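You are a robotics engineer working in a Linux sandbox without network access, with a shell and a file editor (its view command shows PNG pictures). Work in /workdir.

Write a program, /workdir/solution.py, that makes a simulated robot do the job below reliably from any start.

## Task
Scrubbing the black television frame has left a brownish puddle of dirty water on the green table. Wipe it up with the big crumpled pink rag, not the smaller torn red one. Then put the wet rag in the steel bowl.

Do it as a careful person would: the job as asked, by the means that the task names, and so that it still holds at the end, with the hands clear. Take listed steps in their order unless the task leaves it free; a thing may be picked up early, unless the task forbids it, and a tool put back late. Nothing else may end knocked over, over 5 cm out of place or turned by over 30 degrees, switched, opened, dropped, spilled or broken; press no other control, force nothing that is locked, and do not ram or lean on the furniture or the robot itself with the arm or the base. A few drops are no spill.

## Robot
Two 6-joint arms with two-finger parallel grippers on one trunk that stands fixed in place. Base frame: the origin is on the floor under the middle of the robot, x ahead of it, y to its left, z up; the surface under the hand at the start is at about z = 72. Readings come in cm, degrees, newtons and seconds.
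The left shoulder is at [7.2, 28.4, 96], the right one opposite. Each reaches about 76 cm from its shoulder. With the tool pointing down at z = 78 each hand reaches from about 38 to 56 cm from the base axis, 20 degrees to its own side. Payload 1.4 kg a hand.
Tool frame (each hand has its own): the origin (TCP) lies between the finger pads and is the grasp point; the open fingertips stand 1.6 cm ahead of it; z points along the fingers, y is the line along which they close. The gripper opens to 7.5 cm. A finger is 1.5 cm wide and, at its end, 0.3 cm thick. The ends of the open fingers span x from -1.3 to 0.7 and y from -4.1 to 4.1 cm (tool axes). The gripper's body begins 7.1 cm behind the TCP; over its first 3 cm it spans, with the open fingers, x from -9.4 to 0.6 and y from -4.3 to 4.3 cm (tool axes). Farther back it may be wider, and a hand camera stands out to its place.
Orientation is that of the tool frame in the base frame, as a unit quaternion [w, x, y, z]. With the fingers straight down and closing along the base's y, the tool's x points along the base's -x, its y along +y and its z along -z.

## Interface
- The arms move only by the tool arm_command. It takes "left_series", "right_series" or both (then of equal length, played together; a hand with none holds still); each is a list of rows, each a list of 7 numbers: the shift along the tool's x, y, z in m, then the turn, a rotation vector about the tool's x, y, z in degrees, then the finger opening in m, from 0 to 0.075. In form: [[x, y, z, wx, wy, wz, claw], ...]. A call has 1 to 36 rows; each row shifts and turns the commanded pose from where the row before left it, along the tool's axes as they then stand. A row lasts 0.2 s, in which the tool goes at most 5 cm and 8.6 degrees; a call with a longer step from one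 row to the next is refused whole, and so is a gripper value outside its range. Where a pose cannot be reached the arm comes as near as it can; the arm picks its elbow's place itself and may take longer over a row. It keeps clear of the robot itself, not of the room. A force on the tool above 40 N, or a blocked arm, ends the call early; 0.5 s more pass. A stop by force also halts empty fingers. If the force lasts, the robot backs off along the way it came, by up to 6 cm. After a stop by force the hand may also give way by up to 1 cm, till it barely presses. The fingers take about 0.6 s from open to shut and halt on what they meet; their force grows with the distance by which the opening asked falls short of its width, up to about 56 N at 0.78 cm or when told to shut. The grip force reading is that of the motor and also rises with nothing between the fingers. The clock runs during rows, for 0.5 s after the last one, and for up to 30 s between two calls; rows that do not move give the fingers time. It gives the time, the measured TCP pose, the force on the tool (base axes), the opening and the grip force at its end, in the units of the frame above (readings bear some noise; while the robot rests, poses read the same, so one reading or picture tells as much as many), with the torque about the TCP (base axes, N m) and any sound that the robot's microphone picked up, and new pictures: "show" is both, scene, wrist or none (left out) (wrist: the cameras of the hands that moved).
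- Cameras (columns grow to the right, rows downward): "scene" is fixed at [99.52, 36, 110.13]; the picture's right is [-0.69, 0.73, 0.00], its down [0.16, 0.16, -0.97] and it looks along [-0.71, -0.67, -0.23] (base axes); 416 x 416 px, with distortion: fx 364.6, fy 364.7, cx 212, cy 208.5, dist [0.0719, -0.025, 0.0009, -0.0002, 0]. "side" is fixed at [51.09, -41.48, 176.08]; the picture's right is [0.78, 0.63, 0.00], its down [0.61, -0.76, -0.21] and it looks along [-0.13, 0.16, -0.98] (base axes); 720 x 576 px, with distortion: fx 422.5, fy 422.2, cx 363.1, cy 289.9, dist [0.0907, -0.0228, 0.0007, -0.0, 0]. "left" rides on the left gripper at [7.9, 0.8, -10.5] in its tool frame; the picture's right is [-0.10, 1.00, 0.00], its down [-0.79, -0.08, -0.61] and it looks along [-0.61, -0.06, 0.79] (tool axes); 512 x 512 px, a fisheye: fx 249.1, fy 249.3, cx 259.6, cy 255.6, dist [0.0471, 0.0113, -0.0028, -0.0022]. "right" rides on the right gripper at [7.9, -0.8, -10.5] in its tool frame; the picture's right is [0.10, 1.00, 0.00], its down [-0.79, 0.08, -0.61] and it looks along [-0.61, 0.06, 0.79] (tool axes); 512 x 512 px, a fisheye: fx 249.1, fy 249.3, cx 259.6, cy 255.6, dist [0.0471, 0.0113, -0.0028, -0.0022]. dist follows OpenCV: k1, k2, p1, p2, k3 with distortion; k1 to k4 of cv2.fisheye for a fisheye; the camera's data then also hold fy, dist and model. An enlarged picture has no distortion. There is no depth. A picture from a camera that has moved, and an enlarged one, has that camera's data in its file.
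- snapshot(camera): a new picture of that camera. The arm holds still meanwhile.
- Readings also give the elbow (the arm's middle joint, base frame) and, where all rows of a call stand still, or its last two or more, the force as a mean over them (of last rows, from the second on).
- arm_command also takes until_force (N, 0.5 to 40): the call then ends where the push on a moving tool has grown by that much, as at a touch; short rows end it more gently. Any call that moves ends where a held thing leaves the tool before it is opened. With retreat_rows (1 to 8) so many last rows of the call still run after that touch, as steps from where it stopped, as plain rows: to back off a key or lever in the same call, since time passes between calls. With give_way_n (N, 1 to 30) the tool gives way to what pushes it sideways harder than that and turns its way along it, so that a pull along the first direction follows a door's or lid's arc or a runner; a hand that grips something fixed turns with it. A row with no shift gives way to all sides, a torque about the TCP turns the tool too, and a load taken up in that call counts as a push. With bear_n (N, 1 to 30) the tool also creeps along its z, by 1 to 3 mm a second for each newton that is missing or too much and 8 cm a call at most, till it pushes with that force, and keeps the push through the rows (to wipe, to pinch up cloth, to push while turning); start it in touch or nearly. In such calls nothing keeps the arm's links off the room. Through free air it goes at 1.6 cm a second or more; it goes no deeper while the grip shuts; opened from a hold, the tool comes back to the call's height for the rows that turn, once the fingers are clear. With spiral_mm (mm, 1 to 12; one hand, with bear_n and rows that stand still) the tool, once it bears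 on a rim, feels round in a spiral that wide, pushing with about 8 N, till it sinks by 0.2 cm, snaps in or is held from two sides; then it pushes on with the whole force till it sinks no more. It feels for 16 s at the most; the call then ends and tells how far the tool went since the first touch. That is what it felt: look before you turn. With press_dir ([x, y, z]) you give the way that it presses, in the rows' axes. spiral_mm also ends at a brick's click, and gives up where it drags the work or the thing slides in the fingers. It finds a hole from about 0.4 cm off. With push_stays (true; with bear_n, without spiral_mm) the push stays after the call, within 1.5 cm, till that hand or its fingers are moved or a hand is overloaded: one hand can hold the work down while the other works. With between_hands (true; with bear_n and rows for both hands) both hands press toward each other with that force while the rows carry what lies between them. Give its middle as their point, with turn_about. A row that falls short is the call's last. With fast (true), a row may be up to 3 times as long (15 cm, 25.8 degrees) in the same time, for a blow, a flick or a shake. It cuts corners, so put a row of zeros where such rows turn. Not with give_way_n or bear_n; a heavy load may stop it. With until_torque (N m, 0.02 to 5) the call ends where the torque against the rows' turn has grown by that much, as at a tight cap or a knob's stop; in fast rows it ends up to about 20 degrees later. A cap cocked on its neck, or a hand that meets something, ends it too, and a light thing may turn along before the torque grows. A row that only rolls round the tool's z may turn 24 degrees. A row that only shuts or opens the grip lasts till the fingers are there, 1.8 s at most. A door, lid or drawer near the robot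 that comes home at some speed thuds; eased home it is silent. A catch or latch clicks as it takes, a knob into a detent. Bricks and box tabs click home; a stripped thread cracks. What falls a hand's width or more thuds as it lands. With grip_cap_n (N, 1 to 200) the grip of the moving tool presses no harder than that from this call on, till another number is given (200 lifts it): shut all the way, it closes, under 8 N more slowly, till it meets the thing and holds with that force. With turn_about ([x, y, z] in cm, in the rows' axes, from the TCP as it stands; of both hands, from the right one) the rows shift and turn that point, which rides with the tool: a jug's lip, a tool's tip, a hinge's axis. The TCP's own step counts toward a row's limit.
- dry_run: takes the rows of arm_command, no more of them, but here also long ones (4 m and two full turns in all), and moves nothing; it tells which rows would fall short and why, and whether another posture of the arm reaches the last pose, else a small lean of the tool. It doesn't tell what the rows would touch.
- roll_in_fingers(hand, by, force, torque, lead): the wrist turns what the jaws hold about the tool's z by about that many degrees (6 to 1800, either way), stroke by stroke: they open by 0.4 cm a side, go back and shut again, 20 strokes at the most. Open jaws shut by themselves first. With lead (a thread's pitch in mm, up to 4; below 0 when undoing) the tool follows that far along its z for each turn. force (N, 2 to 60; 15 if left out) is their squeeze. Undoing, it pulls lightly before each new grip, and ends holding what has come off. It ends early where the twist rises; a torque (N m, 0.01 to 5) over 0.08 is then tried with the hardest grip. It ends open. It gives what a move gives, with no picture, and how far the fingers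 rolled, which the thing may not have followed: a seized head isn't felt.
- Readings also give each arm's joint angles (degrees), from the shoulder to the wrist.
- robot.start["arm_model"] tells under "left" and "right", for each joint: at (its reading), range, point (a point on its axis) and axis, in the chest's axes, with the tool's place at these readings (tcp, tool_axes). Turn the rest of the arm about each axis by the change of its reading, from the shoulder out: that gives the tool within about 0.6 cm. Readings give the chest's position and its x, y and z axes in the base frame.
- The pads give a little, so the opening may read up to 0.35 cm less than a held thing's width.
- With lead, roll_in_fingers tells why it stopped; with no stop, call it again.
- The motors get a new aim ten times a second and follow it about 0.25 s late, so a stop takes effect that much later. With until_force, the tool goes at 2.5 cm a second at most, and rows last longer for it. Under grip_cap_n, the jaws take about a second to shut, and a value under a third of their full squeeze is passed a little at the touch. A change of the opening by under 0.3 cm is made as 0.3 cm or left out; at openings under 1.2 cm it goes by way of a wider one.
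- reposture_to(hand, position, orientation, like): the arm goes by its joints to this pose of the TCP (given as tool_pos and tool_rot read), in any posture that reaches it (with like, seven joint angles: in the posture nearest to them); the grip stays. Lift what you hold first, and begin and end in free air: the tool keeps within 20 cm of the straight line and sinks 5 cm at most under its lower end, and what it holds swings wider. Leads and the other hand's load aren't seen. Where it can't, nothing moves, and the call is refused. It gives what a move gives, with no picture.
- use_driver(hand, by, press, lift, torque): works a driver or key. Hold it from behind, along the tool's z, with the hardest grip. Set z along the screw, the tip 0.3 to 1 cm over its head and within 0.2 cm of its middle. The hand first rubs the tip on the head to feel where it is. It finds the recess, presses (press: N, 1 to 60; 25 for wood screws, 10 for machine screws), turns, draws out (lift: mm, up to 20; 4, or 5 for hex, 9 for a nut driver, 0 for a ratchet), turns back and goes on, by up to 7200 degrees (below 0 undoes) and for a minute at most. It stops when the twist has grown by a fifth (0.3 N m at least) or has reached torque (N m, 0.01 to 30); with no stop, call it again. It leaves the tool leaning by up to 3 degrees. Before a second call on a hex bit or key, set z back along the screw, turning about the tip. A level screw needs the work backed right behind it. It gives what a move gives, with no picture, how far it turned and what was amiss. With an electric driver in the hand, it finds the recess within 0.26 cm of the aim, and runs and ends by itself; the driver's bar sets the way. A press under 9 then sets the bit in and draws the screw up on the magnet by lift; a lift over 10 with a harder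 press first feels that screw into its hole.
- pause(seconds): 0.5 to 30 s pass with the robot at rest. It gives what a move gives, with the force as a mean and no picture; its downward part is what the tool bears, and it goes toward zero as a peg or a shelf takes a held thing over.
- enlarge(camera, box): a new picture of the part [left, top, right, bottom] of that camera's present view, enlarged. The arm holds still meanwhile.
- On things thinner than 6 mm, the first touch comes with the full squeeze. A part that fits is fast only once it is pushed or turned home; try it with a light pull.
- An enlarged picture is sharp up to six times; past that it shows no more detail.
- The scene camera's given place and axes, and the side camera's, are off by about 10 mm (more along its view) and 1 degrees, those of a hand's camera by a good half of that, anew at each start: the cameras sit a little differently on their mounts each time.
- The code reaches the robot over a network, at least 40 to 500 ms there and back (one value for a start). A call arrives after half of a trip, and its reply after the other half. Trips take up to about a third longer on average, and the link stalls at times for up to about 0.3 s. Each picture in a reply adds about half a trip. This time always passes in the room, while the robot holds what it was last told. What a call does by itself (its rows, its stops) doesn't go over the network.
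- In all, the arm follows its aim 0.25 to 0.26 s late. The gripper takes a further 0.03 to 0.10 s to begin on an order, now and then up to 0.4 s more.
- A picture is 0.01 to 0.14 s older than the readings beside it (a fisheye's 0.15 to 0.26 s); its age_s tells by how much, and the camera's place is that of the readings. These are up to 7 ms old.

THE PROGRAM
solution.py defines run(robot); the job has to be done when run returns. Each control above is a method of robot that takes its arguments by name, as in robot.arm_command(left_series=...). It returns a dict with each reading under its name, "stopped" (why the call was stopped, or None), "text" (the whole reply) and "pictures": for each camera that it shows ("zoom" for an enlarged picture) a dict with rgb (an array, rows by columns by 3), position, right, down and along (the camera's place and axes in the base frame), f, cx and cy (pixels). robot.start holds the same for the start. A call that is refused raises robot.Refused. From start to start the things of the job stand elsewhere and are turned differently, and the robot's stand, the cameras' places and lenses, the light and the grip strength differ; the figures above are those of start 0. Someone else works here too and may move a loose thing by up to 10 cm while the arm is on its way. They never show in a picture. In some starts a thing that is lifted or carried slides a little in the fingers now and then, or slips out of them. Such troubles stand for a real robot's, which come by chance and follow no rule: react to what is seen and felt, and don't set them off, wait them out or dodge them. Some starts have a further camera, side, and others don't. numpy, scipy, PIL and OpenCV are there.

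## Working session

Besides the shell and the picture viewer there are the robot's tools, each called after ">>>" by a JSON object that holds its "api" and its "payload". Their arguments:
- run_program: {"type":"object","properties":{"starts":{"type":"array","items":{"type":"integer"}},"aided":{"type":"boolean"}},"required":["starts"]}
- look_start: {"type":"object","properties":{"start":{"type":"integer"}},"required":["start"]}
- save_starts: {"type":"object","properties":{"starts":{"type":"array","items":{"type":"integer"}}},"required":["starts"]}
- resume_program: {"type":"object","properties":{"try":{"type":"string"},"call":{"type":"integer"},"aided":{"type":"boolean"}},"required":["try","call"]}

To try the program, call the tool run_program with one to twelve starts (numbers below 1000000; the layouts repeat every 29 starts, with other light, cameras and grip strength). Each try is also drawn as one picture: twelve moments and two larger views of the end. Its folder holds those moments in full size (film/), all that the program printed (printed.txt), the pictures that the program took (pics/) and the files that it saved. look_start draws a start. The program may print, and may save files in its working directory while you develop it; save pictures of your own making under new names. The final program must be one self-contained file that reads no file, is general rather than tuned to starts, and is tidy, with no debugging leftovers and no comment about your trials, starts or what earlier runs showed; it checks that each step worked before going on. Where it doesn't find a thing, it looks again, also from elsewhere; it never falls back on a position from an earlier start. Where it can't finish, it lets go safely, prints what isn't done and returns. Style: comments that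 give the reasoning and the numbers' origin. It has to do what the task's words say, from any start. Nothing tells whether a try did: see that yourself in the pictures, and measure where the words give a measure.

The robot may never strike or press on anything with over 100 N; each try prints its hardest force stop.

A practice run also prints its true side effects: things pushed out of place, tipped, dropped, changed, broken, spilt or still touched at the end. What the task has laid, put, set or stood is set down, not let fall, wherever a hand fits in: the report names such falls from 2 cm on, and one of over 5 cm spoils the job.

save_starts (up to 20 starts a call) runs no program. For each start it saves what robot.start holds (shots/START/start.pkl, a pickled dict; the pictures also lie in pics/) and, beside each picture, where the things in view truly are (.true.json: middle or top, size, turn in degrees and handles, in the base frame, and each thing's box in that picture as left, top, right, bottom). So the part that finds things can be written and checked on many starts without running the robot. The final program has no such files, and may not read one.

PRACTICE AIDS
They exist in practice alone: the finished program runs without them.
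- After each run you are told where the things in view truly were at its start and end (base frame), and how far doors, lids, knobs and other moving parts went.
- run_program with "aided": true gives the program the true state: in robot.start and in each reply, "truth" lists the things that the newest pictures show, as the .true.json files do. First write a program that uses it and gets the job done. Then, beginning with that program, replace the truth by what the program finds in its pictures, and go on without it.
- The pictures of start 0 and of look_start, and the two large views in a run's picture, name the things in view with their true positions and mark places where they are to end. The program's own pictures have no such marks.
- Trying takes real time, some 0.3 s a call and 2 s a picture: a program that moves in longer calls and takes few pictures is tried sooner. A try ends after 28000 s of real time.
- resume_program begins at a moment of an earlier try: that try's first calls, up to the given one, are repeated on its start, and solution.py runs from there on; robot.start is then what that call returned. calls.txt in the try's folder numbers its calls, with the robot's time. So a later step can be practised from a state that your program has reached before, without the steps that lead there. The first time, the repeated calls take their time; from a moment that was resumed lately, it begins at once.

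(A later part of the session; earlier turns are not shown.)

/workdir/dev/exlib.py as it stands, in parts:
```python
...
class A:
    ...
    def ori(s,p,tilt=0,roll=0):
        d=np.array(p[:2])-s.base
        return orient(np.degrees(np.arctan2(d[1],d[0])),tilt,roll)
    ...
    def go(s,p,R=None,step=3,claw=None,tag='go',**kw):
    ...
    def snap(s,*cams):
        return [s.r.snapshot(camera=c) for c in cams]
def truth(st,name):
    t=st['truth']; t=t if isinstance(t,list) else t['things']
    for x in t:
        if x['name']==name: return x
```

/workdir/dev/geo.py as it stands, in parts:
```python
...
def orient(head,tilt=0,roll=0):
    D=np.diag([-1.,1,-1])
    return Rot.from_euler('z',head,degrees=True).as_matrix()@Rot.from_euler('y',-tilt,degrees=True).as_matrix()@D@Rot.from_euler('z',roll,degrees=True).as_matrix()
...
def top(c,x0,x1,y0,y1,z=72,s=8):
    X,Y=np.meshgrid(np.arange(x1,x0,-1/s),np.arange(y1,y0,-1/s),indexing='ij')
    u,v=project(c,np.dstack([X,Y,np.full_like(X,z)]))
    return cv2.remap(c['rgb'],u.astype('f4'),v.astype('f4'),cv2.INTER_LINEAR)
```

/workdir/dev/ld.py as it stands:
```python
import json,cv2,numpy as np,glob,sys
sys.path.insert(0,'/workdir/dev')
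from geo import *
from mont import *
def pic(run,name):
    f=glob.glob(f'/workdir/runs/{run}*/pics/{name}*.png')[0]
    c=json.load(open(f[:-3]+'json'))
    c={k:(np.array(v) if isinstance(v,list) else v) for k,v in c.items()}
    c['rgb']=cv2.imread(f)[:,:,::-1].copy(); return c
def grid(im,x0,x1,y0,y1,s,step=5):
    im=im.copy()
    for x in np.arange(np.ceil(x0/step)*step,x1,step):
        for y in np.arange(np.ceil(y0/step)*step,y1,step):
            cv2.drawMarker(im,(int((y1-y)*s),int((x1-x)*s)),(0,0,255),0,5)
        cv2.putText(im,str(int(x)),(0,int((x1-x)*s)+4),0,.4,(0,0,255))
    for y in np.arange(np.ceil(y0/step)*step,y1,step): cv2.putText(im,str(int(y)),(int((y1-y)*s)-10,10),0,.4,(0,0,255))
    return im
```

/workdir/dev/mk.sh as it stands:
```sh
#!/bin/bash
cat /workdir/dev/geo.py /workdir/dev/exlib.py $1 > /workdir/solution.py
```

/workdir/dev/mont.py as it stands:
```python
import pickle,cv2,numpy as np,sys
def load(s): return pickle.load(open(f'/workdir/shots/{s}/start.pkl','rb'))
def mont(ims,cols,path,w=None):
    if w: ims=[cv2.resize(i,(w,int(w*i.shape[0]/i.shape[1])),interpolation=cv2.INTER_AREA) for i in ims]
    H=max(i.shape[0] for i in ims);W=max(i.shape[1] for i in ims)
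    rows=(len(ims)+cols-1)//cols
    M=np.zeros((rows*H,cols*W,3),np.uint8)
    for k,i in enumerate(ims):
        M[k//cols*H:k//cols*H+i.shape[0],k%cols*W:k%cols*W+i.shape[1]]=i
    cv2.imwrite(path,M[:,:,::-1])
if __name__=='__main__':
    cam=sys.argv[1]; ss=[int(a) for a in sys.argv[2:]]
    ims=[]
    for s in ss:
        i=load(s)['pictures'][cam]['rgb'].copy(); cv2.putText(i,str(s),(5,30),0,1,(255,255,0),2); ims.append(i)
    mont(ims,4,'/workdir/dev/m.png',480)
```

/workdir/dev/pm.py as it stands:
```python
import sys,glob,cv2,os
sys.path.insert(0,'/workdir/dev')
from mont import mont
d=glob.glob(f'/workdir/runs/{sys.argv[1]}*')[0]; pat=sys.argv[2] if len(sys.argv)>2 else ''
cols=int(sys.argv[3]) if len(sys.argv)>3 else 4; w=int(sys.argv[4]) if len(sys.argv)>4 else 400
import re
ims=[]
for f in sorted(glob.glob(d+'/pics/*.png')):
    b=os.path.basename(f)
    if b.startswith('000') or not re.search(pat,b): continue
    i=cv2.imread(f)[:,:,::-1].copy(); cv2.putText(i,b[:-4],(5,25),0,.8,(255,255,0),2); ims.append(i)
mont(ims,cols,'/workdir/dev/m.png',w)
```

View /workdir/dev/m.png

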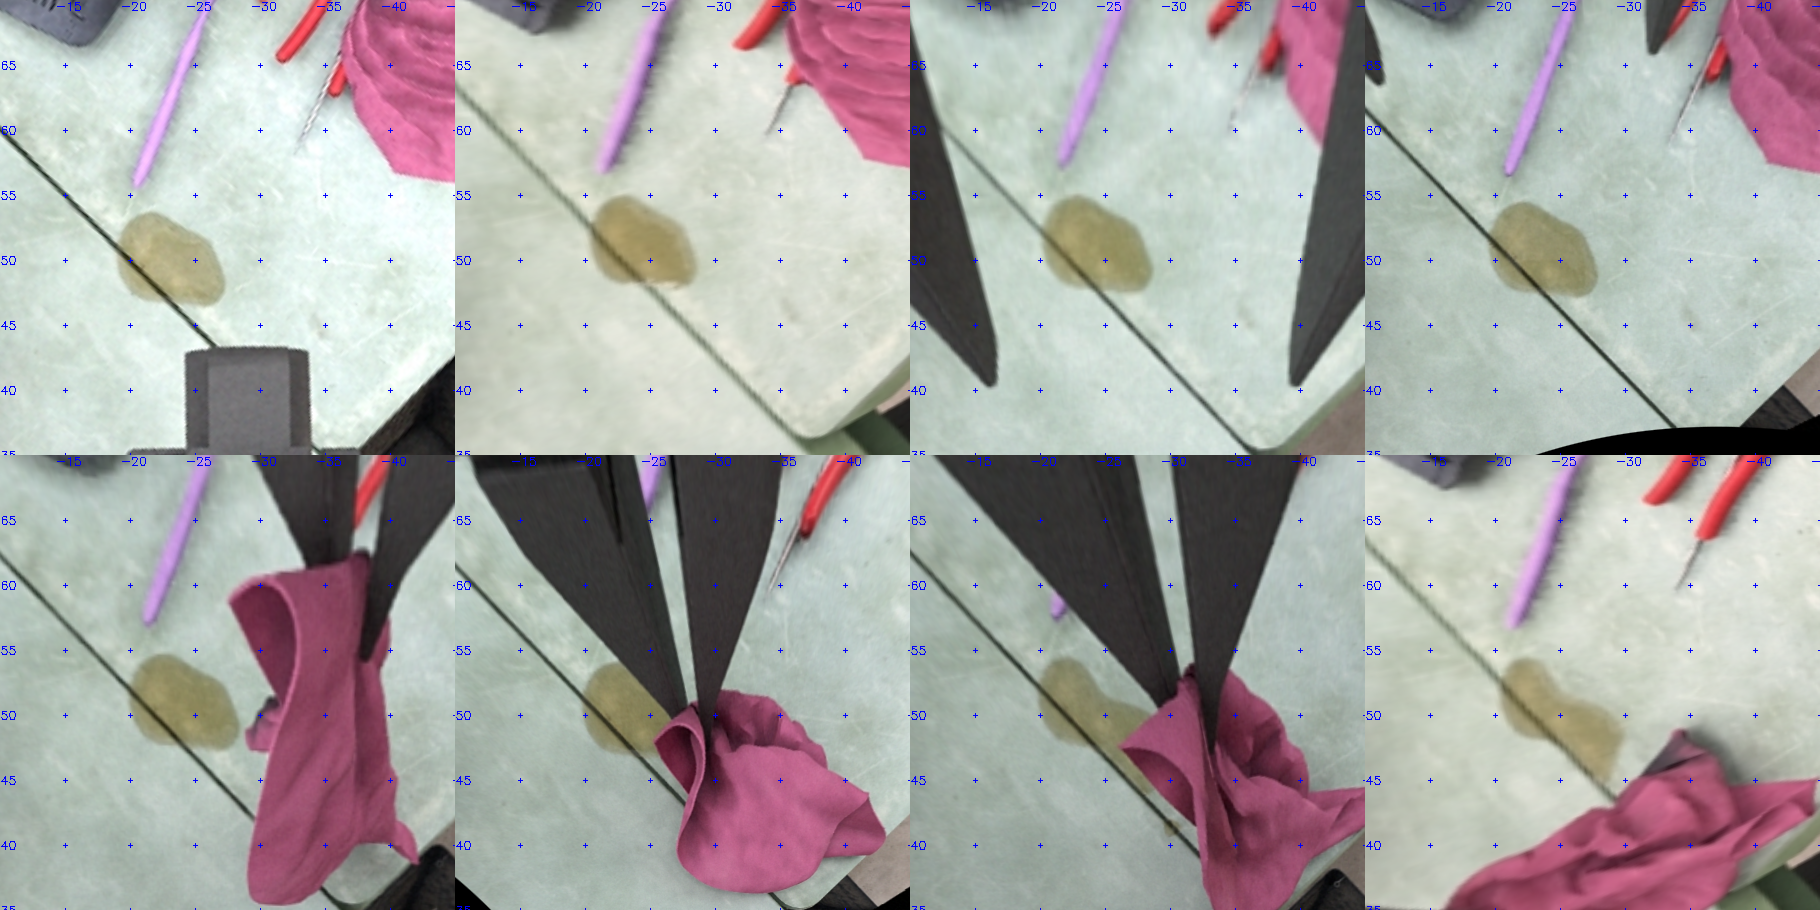

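```bash
cd /workdir; cat > dev/e4.py <<'E'
def run(robot):
    a=A(robot,'right'); a.R=a.ori([42,-36],5); a.claw=0
    a.go([[47,-35,82],[50.5,-30,75.5]],a.ori([50,-24],5),step=2.5,show='both')
    a.go([[51,-27,74],[51,-21,74]],step=.6,show='both')
    a.go([[50,-12,74.5]],step=.6,show='both')
    a.go([[46,-12,88]],step=2.5,show='both')
    a.snap('left')
E
dev/mk.sh dev/e4.py
```

```text
(no output)
```

>>> {"api": "resume_program", "payload": {"try": "004_start1", "call": 9, "aided": true}}

```text
start 1: the program ran to its end; ended at 40 s after 5 calls; force stops 0; side effects: pink rag is still touched; picture: runs/006_start1/film.png
truly, at the start (base frame, cm): pink rag middle [65.1, -45.8, 73.0], its own corners [[65.9, -37.0, 72.6], [55.7, -49.4, 72.1], [73.3, -58.6, 72.1], [75.1, -45.2, 72.1]], 77% lying open; wash bowl middle [42.1, 2.1, 76.5], turned -42.0 degrees
truly, at the end (base frame, cm): pink rag middle [46.2, -15.6, 79.6], its own corners [[43.2, -12.2, 79.7], [41.1, -16.7, 84.3], [54.8, -23.7, 73.8], [45.9, -19.7, 72.2]], 22% lying open; wash bowl middle [42.1, 2.1, 76.5], turned -42.0 degrees; purple toothbrush middle [63.8, -24.9, 72.8], turned -21.0 degrees; steel scriber middle [64.6, -36.8, 72.3], turned -24.0 degrees; small red screwdriver middle [78.3, -33.3, 72.6], turned -13.0 degrees; television front frame middle [78.9, -8.3, 88.4], turned -116.0 degrees; red pliers middle [72.4, -39.1, 72.6], turned -32.0 degrees; pliers handle middle [70.8, -40.6, 72.6], turned to 0.1 degrees (shut 0.0, open 32.0); green screwdriver middle [83.8, -42.3, 73.3], turned -37.0 degrees
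truly, parts that move: pliers handle turns from 0 (shut) to 32 (open) degrees: 0.1 at the start, 0.1 to 0.1 on the way, 0.1 at the end
go         t=28.6 cmd=[ 50.5 -30.   75.5] meas=[ 50.28 -29.86  76.04] dR=[ 0.1  0.3 -0.1] F=[-7.4, -0.7, 2.5] w=0.54 g=8.1 stop=
        pink rag [46.0, -32.8, 74.4] 79.0 [[45.6, -30.9, 76.2], [43.3, -31.5, 76.2], [43.6, -43.0, 72.2], [43.1, -29.6, 72.4]] 0.24
        purple toothbrush [63.8, -24.9, 72.8] -21.0
go         t=32.9 cmd=[ 51. -21.  74.] meas=[ 51.03 -21.05  74.57] dR=[ 0.2 -0.5 -0.1] F=[-6.3, -3.0, 1.1] w=0.54 g=7.2 stop=
        pink rag [48.7, -26.5, 73.6] 77.5 [[47.1, -22.8, 75.2], [45.6, -25.4, 75.2], [53.6, -36.5, 72.1], [43.5, -28.3, 72.5]] 0.28
        purple toothbrush [63.8, -24.9, 72.8] -21.0
go         t=37.1 cmd=[ 50.  -12.   74.5] meas=[ 50.03 -12.08  75.05] dR=[ 0.3 -0.4 -0.1] F=[-3.4, -2.8, 1.0] w=0.54 g=8.2 stop=
        pink rag [49.0, -19.0, 73.5] 78.0 [[45.5, -15.3, 73.0], [44.6, -17.0, 74.6], [55.9, -30.1, 72.1], [45.0, -25.6, 72.0]] 0.36
        purple toothbrush [63.8, -24.9, 72.8] -21.0
go         t=39.4 cmd=[ 46. -12.  88.] meas=[ 45.78 -11.95  87.13] dR=[-0.6  1.1  0. ] F=[2.7, 0.4, -1.1] w=0.54 g=7.9 stop=
        pink rag [46.4, -15.6, 79.6] 89.0 [[43.3, -12.2, 79.7], [41.2, -16.9, 84.3], [55.3, -23.0, 72.9], [45.9, -19.7, 72.2]] 0.22
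        purple toothbrush [63.8, -24.9, 72.8] -21.0
```

```bash
cd /workdir; ls -la --time-style=full-iso runs/006_start1 | cut -c30-; python3 dev/pm.py 006 '' 4 400
```

```text
096 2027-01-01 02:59:10.099091094 +0000 .
096 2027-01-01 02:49:28.463073111 +0000 ..
292 1970-01-01 00:00:00.000000000 +0000 calls.txt
096 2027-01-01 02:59:10.091091094 +0000 film
457 1970-01-01 00:00:00.000000000 +0000 film.png
096 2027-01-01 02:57:30.311576940 +0000 pics
245 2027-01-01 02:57:13.083087476 +0000 printed.txt
331 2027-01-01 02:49:28.475288116 +0000 solution.py
```

View /workdir/dev/m.png

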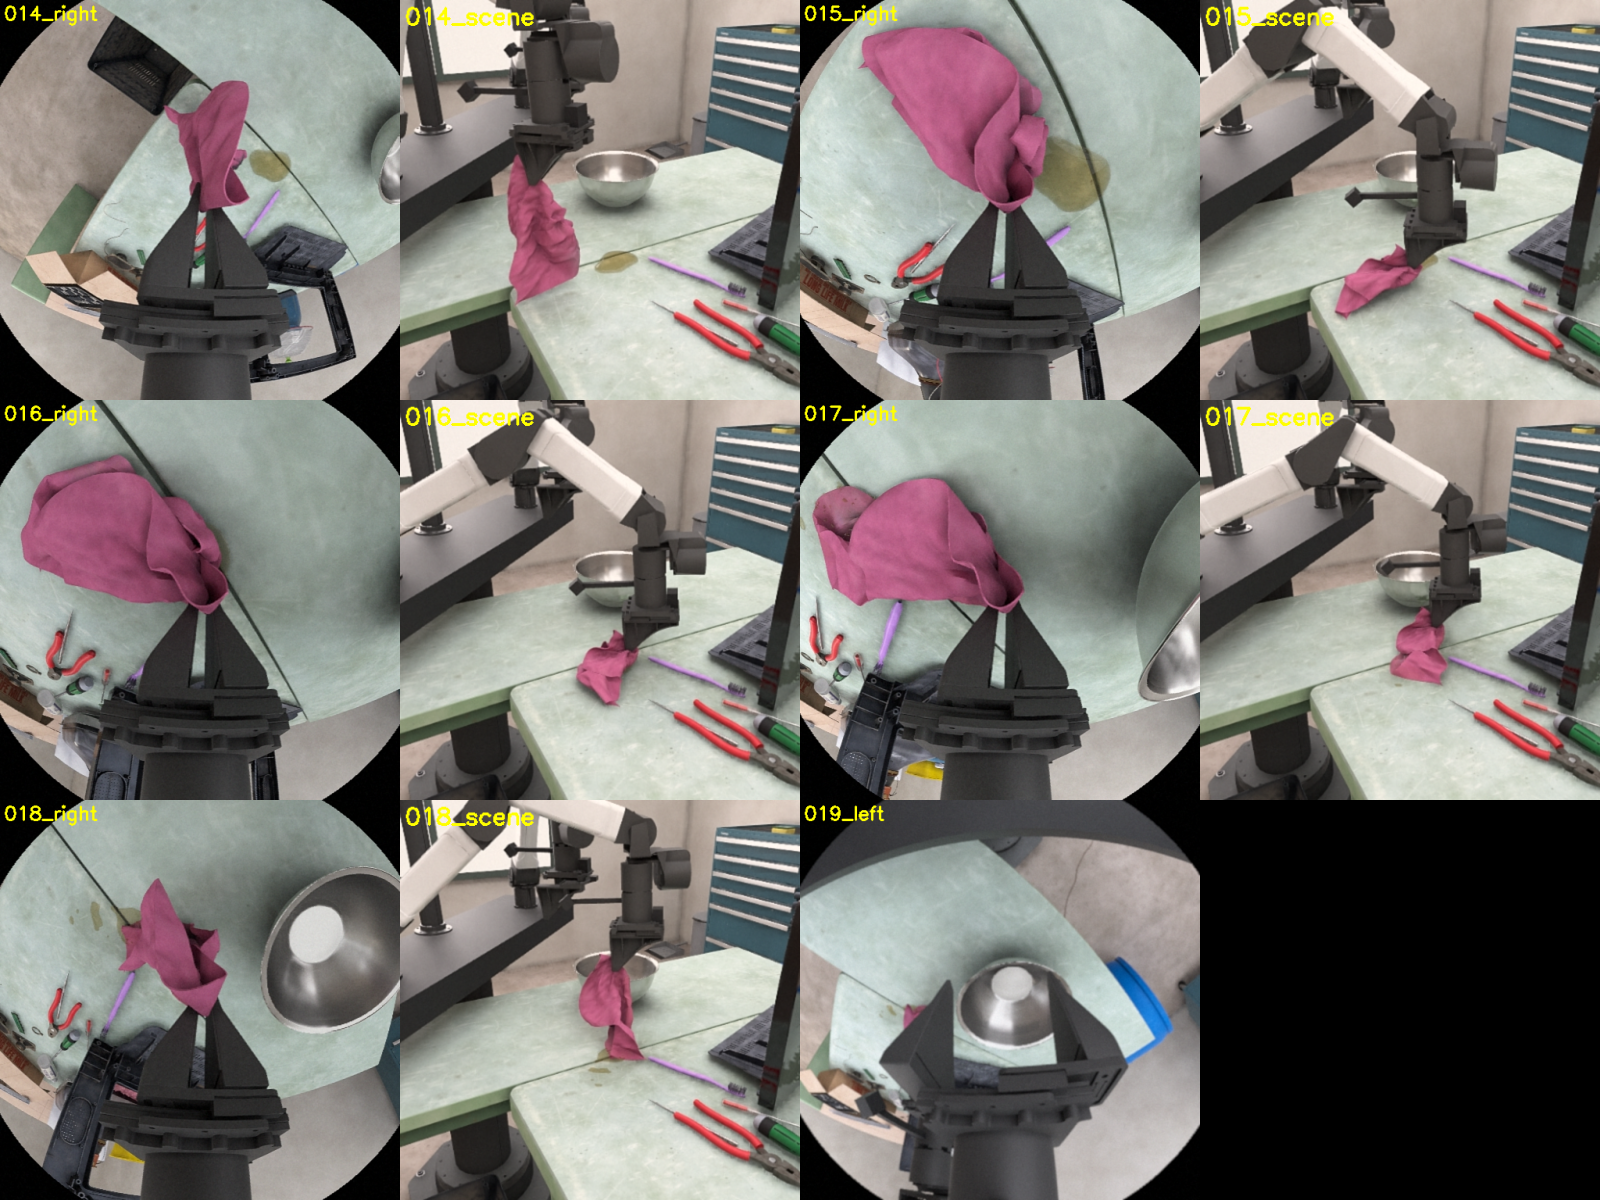

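```bash
cd /workdir; python3 - <<'E'
import sys; sys.path.insert(0,'dev')
from ld import *
b=(35,65,-40,-5)
L=[('006','015_right'),('006','017_right'),('006','018_right'),('006','018_scene')]
mont([grid(top(pic(*x),*b,72,13),*b,13) for x in L],4,'dev/m.png')
E
```

```text
(no output)
```

View /workdir/dev/m.png

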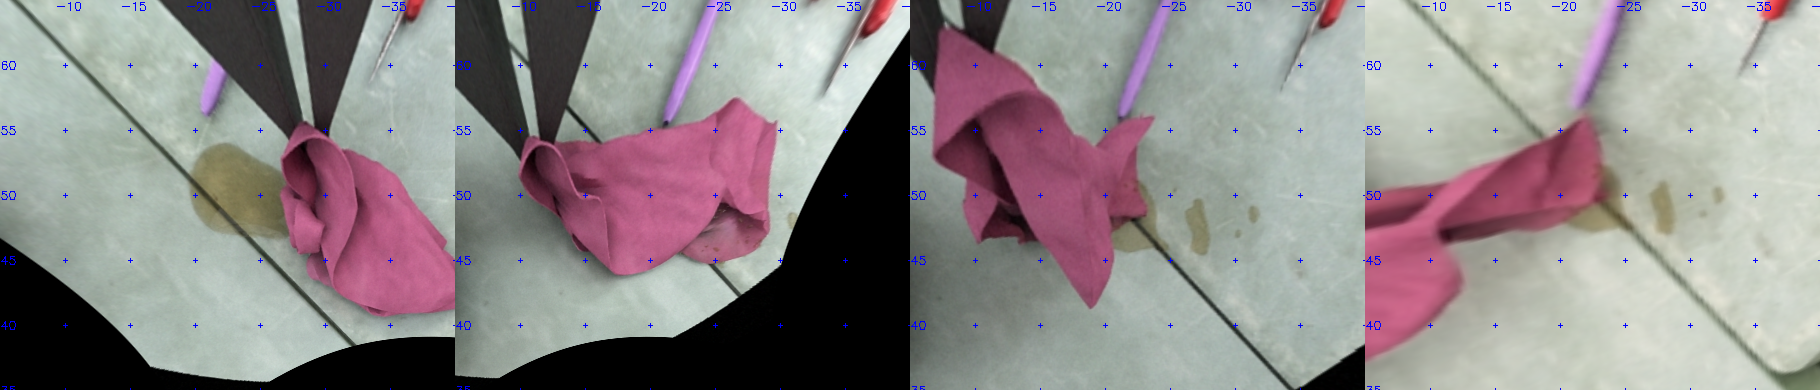

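```bash
cd /workdir; cat > dev/e5.py <<'E'
def run(robot):
    st=robot.start
    print('CAMS',list(st['pictures']))
    rag=np.array(truth(st,'pink rag')['centre']); bowl=np.array(truth(st,'wash bowl')['centre'])
    sg=1 if rag[1]>0 else -1
    a=A(robot,'left' if sg>0 else 'right'); b=A(robot,'right' if sg>0 else 'left')
    pud=rag[:2]+(np.array([-15.,22]) if sg<0 else np.array([-22.,-15]))
    def tr(l):
        print('TRUTH',[(t['name'],t['centre']) for t in l['truth'] if t['name'] in('pink rag','wash bowl','purple toothbrush')])
    p=np.array([32,-sg*24,97]);tr(b.go(p,orient(sg*40,25),step=4,show='wrist'))
    u=(pud-a.base);u/=np.linalg.norm(u)
    p=np.r_[pud-8*u,97];tr(a.go(p,a.ori(p,20),step=4,show='wrist'))
    p=np.r_[pud-2*u,81];tr(a.go(p,a.ori(p,12),step=4,show='wrist'))
    g=rag[:2]+([0,0] if sg<0 else [1,-5])
    u=(g-a.base);u/=np.linalg.norm(u)
    p=np.r_[g-12*u+([0,0] if sg<0 else [0,-3]),87];tr(a.go(p,a.ori(p,32),step=4,show='wrist'))
    p=np.r_[g-6*u,79];tr(a.go(p,a.ori(p,35),step=3,show='both'))
    p=np.r_[pud,92];a.go(p,a.ori(p,20),step=4)
    p=np.r_[bowl[:2],96];tr(a.go(p,a.ori(p,15),step=4,show='wrist'))
    p=np.r_[bowl[:2],86];tr(a.go(p,a.ori(p,8),step=4,show='wrist'))
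    a.snap(b.h)
E
dev/mk.sh dev/e5.py
```

```text
(no output)
```

>>> {"api": "run_program", "payload": {"starts": [29,31,36,42,43,51,55,49,72,80,81,99], "aided": true}}

```text
start 29: the program ran to its end; ended at 18 s after 9 calls; force stops 0; side effects: none; picture: runs/007_start29/film.png
truly, at the start (base frame, cm): pink rag middle [58.0, -59.9, 73.0], its own corners [[58.8, -51.2, 72.6], [48.7, -63.5, 72.1], [66.2, -72.8, 72.1], [68.1, -59.3, 72.1]], 77% lying open; wash bowl middle [33.0, -9.8, 76.5], turned -32.0 degrees; purple toothbrush middle [56.7, -39.0, 72.8], turned -21.0 degrees
truly, at the end (base frame, cm): pink rag middle [58.0, -59.9, 73.0], its own corners [[58.8, -51.2, 72.6], [48.7, -63.5, 72.1], [66.2, -72.8, 72.1], [68.1, -59.3, 72.1]], 77% lying open; wash bowl middle [37.5, -4.2, 76.5], turned -31.0 degrees; purple toothbrush middle [56.7, -39.0, 72.8], turned -21.0 degrees
truly, parts that move: pliers handle turns from 0 (shut) to 32 (open) degrees: 0.1 at the start, 0.1 to 0.1 on the way, 0.1 at the end; television channel up key slides from 0 (shut) to 2 (open) mm: -0 at the start, -0 to -0 on the way, -0 at the end; television channel down key slides from 0 (shut) to 2 (open) mm: -0 at the start, -0 to -0 on the way, -0 at the end; television volume up key slides from 0 (shut) to 2 (open) mm: -0 at the start, -0 to -0 on the way, -0 at the end; television volume down key slides from 0 (shut) to 2 (open) mm: -0 at the start, -0 to -0 on the way, -0 at the end; television menu key slides from 0 (shut) to 2 (open) mm: -0 at the start, -0 to -0 on the way, -0 at the end; television power key slides from 0 (shut) to 2 (open) mm: -0 at the start, -0 to -0 on the way, -0 at the end
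72.8, 72.1], [68.1, -59.3, 72.1]] 0.77
        purple toothbrush [56.7, -39.0, 72.8] -21.0
TRUTH [('pink rag', [58.0, -59.9, 73.0]), ('wash bowl', [33.0, -9.8, 76.5]), ('purple toothbrush', [56.7, -39.0, 72.8])]
go         t=6.4 cmd=[ 41.04 -37.48  81.  ] meas=[ 40.74 -37.5   81.15] dR=[ 0.2 -0.3  0.2] F=[-5.3, 1.4, 0.6] w=7.49 g=0.1 stop=
        pink rag [58.0, -59.9, 73.0] 75.4 [[58.8, -51.2, 72.6], [48.7, -63.5, 72.1], [66.2, -72.8, 72.1], [68.1, -59.3, 72.1]] 0.77
        purple toothbrush [56.7, -39.0, 72.8] -21.0
TRUTH [('pink rag', [58.0, -59.9, 73.0]), ('wash bowl', [33.0, -9.8, 76.5]), ('purple toothbrush', [56.7, -39.0, 72.8])]
go         t=8.5 cmd=[ 47.6  -53.92  87.  ] meas=[ 47.29 -53.62  87.13] dR=[-0.   0.3  0.3] F=[-3.6, 3.0, -0.6] w=7.49 g=0.0 stop=
        pink rag [58.0, -59.9, 73.0] 75.4 [[58.8, -51.2, 72.6], [48.7, -63.5, 72.1], [66.2, -72.8, 72.1], [68.1, -59.3, 72.1]] 0.77
        purple toothbrush [56.7, -39.0, 72.8] -21.0
TRUTH [('pink rag', [58.0, -59.9, 73.0]), ('wash bowl', [33.0, -9.8, 76.5]), ('purple toothbrush', [56.7, -39.0, 72.8])]
go         t=10.4 cmd=[ 52.8  -56.91  79.  ] meas=[ 52.58 -56.61  79.24] dR=[0.1 0.6 0.1] F=[-7.9, 3.7, 3.2] w=7.49 g=0.2 stop=
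        pink rag [58.0, -59.9, 73.0] 75.4 [[58.8, -51.2, 72.6], [48.7, -63.5, 72.1], [66.2, -72.8, 72.1], [68.1, -59.3, 72.1]] 0.77
        purple toothbrush [56.7, -39.0, 72.8] -21.0
TRUTH [('pink rag', [58.0, -59.9, 73.0]), ('wash bowl', [33.0, -9.8, 76.5]), ('purple toothbrush', [56.7, -39.0, 72.8])]
go         t=13.1 cmd=[ 43.  -37.9  92. ] meas=[ 43.33 -38.07  91.74] dR=[ 0.1 -0.4  0.2] F=[5.8, -2.3, 1.0] w=7.49 g=0.0 stop=
go         t=15.8 cmd=[33.  -9.8 96. ] meas=[32.86 -9.88 96.12] dR=[ 0.5 -0.1  0.1] F=[-3.1, -2.0, -1.5] w=7.49 g=0.0 stop=
        pink rag [58.0, -59.9, 73.0] 75.4 [[58.8, -51.2, 72.6], [48.7, -63.5, 72.1], [66.2, -72.8, 72.1], [68.1, -59.3, 72.1]] 0.77
        purple toothbrush [56.7, -39.0, 72.8] -21.0
TRUTH [('pink rag', [58.0, -59.9, 73.0]), ('wash bowl', [33.0, -9.8, 76.5]), ('purple toothbrush', [56.7, -39.0, 72.8])]
go         t=17.4 cmd=[33.  -9.8 86. ] meas=[33.13 -9.67 86.52] dR=[ 0.4 -0.5  0.1] F=[0.1, -0.2, 2.7] w=7.49 g=0.0 stop=
        pink rag [58.0, -59.9, 73.0] 75.4 [[58.8, -51.2, 72.6], [48.7, -63.5, 72.1], [66.2, -72.8, 72.1], [68.1, -59.3, 72.1]] 0.77
        purple toothbrush [56.7, -39.0, 72.8] -21.0
TRUTH [('pink rag', [58.0, -59.9, 73.0]), ('wash bowl', [33.4, -9.3, 76.5]), ('purple toothbrush', [56.7, -39.0, 72.8])]

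start 31: the program ran to its end; ended at 14 s after 9 calls; force stops 0; side effects: none; picture: runs/007_start31/film.png
truly, at the start (base frame, cm): pink rag middle [72.1, -45.8, 73.0], its own corners [[73.0, -37.0, 72.6], [62.8, -49.4, 72.1], [80.3, -58.6, 72.1], [82.2, -45.2, 72.1]], 77% lying open; wash bowl middle [35.8, -9.3, 76.5], turned -40.0 degrees; white offcut of wire middle [67.0, -58.4, 72.1]
truly, at the end (base frame, cm): pink rag middle [72.1, -45.8, 73.0], its own corners [[73.0, -37.0, 72.6], [62.8, -49.4, 72.1], [80.3, -58.6, 72.1], [82.2, -45.2, 72.1]], 77% lying open; wash bowl middle [35.8, -9.3, 76.5], turned -40.0 degrees; purple toothbrush middle [70.8, -24.9, 72.8], turned -21.0 degrees
truly, parts that move: pliers handle turns from 0 (shut) to 32 (open) degrees: 0.1 at the start, 0.1 to 0.1 on the way, 0.1 at the end; television channel up key slides from 0 (shut) to 2 (open) mm: -0 at the start, -0 to -0 on the way, -0 at the end; television channel down key slides from 0 (shut) to 2 (open) mm: -0 at the start, -0 to -0 on the way, -0 at the end; television volume up key slides from 0 (shut) to 2 (open) mm: -0 at the start, -0 to -0 on the way, -0 at the end; television volume down key slides from 0 (shut) to 2 (open) mm: -0 at the start, -0 to -0 on the way, -0 at the end; television menu key slides from 0 (shut) to 2 (open) mm: -0 at the start, -0 to -0 on the way, -0 at the end
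 -58.6, 72.1], [82.2, -45.2, 72.1]] 0.77
        purple toothbrush [70.8, -24.9, 72.8] -21.0
TRUTH [('pink rag', [72.1, -45.8, 73.0]), ('wash bowl', [35.8, -9.3, 76.5]), ('purple toothbrush', [70.8, -24.9, 72.8])]
go         t=5.5 cmd=[ 55.11 -24.04  81.  ] meas=[ 55.02 -24.01  81.37] dR=[ 0.1 -0.5  0.1] F=[-9.1, -1.1, -1.4] w=7.5 g=0.0 stop=
        pink rag [72.1, -45.8, 73.0] 75.4 [[73.0, -37.0, 72.6], [62.8, -49.4, 72.1], [80.3, -58.6, 72.1], [82.2, -45.2, 72.1]] 0.77
        purple toothbrush [70.8, -24.9, 72.8] -21.0
TRUTH [('pink rag', [72.1, -45.8, 73.0]), ('wash bowl', [35.8, -9.3, 76.5]), ('purple toothbrush', [70.8, -24.9, 72.8])]
go         t=7.4 cmd=[ 60.43 -43.01  87.  ] meas=[ 60.17 -43.04  86.11] dR=[-0.2  1.3  0.1] F=[11.5, -2.9, -0.1] w=7.5 g=0.1 stop=
        pink rag [72.1, -45.8, 73.0] 75.4 [[73.0, -37.0, 72.6], [62.8, -49.4, 72.1], [80.3, -58.6, 72.1], [82.2, -45.2, 72.1]] 0.77
        purple toothbrush [70.8, -24.9, 72.8] -21.0
TRUTH [('pink rag', [72.1, -45.8, 73.0]), ('wash bowl', [35.8, -9.3, 76.5]), ('purple toothbrush', [70.8, -24.9, 72.8])]
go         t=8.8 cmd=[ 66.26 -44.41  79.  ] meas=[ 66.49 -44.09  79.56] dR=[-0.2 -0.2  0.2] F=[-14.9, 4.7, 0.3] w=7.5 g=0.1 stop=
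        pink rag [72.1, -45.8, 73.0] 75.4 [[73.0, -37.0, 72.6], [62.8, -49.4, 72.1], [80.3, -58.6, 72.1], [82.2, -45.2, 72.1]] 0.77
        purple toothbrush [70.8, -24.9, 72.8] -21.0
TRUTH [('pink rag', [72.1, -45.8, 73.0]), ('wash bowl', [35.8, -9.3, 76.5]), ('purple toothbrush', [70.8, -24.9, 72.8])]
go         t=10.8 cmd=[ 57.1 -23.8  92. ] meas=[ 56.85 -23.87  91.35] dR=[-0.1  0.8  0.1] F=[-7.7, -1.0, -3.1] w=7.5 g=0.1 stop=
go         t=12.8 cmd=[35.8 -9.3 96. ] meas=[36.23 -9.32 95.79] dR=[-0.1  0.  -0. ] F=[4.5, 4.4, 1.0] w=7.5 g=0.1 stop=
        pink rag [72.1, -45.8, 73.0] 75.4 [[73.0, -37.0, 72.6], [62.8, -49.4, 72.1], [80.3, -58.6, 72.1], [82.2, -45.2, 72.1]] 0.77
        purple toothbrush [70.8, -24.9, 72.8] -21.0
TRUTH [('pink rag', [72.1, -45.8, 73.0]), ('wash bowl', [35.8, -9.3, 76.5]), ('purple toothbrush', [70.8, -24.9, 72.8])]
go         t=13.9 cmd=[35.8 -9.3 86. ] meas=[36.11 -9.02 86.45] dR=[ 0.5 -0.5  0.2] F=[0.7, 0.5, 1.3] w=7.5 g=0.1 stop=
        pink rag [72.1, -45.8, 73.0] 75.4 [[73.0, -37.0, 72.6], [62.8, -49.4, 72.1], [80.3, -58.6, 72.1], [82.2, -45.2, 72.1]] 0.77
        purple toothbrush [70.8, -24.9, 72.8] -21.0
TRUTH [('pink rag', [72.1, -45.8, 73.0]), ('wash bowl', [35.8, -9.3, 76.5]), ('purple toothbrush', [70.8, -24.9, 72.8])]

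start 36: the program ran to its end; ended at 18 s after 9 calls; force stops 0; side effects: none; picture: runs/007_start36/film.png
truly, at the start (base frame, cm): pink rag middle [68.6, -49.3, 73.0], its own corners [[69.4, -40.6, 72.6], [59.3, -52.9, 72.1], [76.8, -62.2, 72.1], [78.7, -48.7, 72.1]], 77% lying open; wash bowl middle [29.1, -17.3, 76.5], turned -49.0 degrees
truly, at the end (base frame, cm): pink rag middle [68.6, -49.3, 73.0], its own corners [[69.4, -40.6, 72.6], [59.3, -52.9, 72.1], [76.8, -62.2, 72.1], [78.7, -48.7, 72.1]], 77% lying open; wash bowl middle [29.1, -17.3, 76.5], turned -49.0 degrees; purple toothbrush middle [67.3, -28.4, 72.8], turned -21.0 degrees
truly, parts that move: pliers handle turns from 0 (shut) to 32 (open) degrees: 0.1 at the start, 0.1 to 0.1 on the way, 0.1 at the end; television channel up key slides from 0 (shut) to 2 (open) mm: -0 at the start, -0 to -0 on the way, -0 at the end; television channel down key slides from 0 (shut) to 2 (open) mm: -0 at the start, -0 to -0 on the way, -0 at the end; television volume up key slides from 0 (shut) to 2 (open) mm: -0 at the start, -0 to -0 on the way, -0 at the end; television volume down key slides from 0 (shut) to 2 (open) mm: -0 at the start, -0 to -0 on the way, -0 at the end; television menu key slides from 0 (shut) to 2 (open) mm: -0 at the start, -0 to -0 on the way, -0 at the end
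68.6, -49.3, 73.0] 75.4 [[69.4, -40.6, 72.6], [59.3, -52.9, 72.1], [76.8, -62.2, 72.1], [78.7, -48.7, 72.1]] 0.77
        purple toothbrush [67.3, -28.4, 72.8] -21.0
TRUTH [('pink rag', [68.6, -49.3, 73.0]), ('wash bowl', [29.1, -17.3, 76.5]), ('purple toothbrush', [67.3, -28.4, 72.8])]
go         t=6.5 cmd=[ 51.6  -27.41  81.  ] meas=[ 51.53 -27.62  81.32] dR=[ 0.   0.1 -0.1] F=[1.0, -0.8, 0.3] w=7.49 g=0.0 stop=
        pink rag [68.6, -49.3, 73.0] 75.4 [[69.4, -40.6, 72.6], [59.3, -52.9, 72.1], [76.8, -62.2, 72.1], [78.7, -48.7, 72.1]] 0.77
        purple toothbrush [67.3, -28.4, 72.8] -21.0
TRUTH [('pink rag', [68.6, -49.3, 73.0]), ('wash bowl', [29.1, -17.3, 76.5]), ('purple toothbrush', [67.3, -28.4, 72.8])]
go         t=8.8 cmd=[ 57.13 -45.76  87.  ] meas=[ 56.85 -45.67  86.53] dR=[-0.1  0.9  0.1] F=[3.1, -1.0, -0.1] w=7.49 g=0.0 stop=
        pink rag [68.6, -49.3, 73.0] 75.4 [[69.4, -40.6, 72.6], [59.3, -52.9, 72.1], [76.8, -62.2, 72.1], [78.7, -48.7, 72.1]] 0.77
        purple toothbrush [67.3, -28.4, 72.8] -21.0
TRUTH [('pink rag', [68.6, -49.3, 73.0]), ('wash bowl', [29.1, -17.3, 76.5]), ('purple toothbrush', [67.3, -28.4, 72.8])]
go         t=10.6 cmd=[ 62.87 -47.53  79.  ] meas=[ 63.06 -47.36  79.53] dR=[-0.2 -0.2  0.3] F=[0.2, -0.1, 0.2] w=7.49 g=0.0 stop=
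        pink rag [68.6, -49.3, 73.0] 75.4 [[69.4, -40.6, 72.6], [59.3, -52.9, 72.1], [76.8, -62.2, 72.1], [78.7, -48.7, 72.1]] 0.77
        purple toothbrush [67.3, -28.4, 72.8] -21.0
TRUTH [('pink rag', [68.6, -49.3, 73.0]), ('wash bowl', [29.1, -17.3, 76.5]), ('purple toothbrush', [67.3, -28.4, 72.8])]
go         t=13.2 cmd=[ 53.6 -27.3  92. ] meas=[ 53.46 -27.57  91.  ] dR=[-0.3  1.2  0.2] F=[-0.8, -0.3, -3.6] w=7.49 g=0.1 stop=
go         t=15.4 cmd=[ 29.1 -17.3  96. ] meas=[ 29.38 -17.14  95.95] dR=[ 0.5  0.1 -0.1] F=[3.0, 1.8, 2.5] w=7.49 g=0.1 stop=
        pink rag [68.6, -49.3, 73.0] 75.4 [[69.4, -40.6, 72.6], [59.3, -52.9, 72.1], [76.8, -62.2, 72.1], [78.7, -48.7, 72.1]] 0.77
TRUTH [('pink rag', [68.6, -49.3, 73.0]), ('wash bowl', [29.1, -17.3, 76.5])]
go         t=17.1 cmd=[ 29.1 -17.3  86. ] meas=[ 29.18 -17.3   86.16] dR=[ 0.3 -0.3 -0.1] F=[-0.9, -0.9, 1.5] w=7.49 g=0.0 stop=
        pink rag [68.6, -49.3, 73.0] 75.4 [[69.4, -40.6, 72.6], [59.3, -52.9, 72.1], [76.8, -62.2, 72.1], [78.7, -48.7, 72.1]] 0.77
        purple toothbrush [67.3, -28.4, 72.8] -21.0
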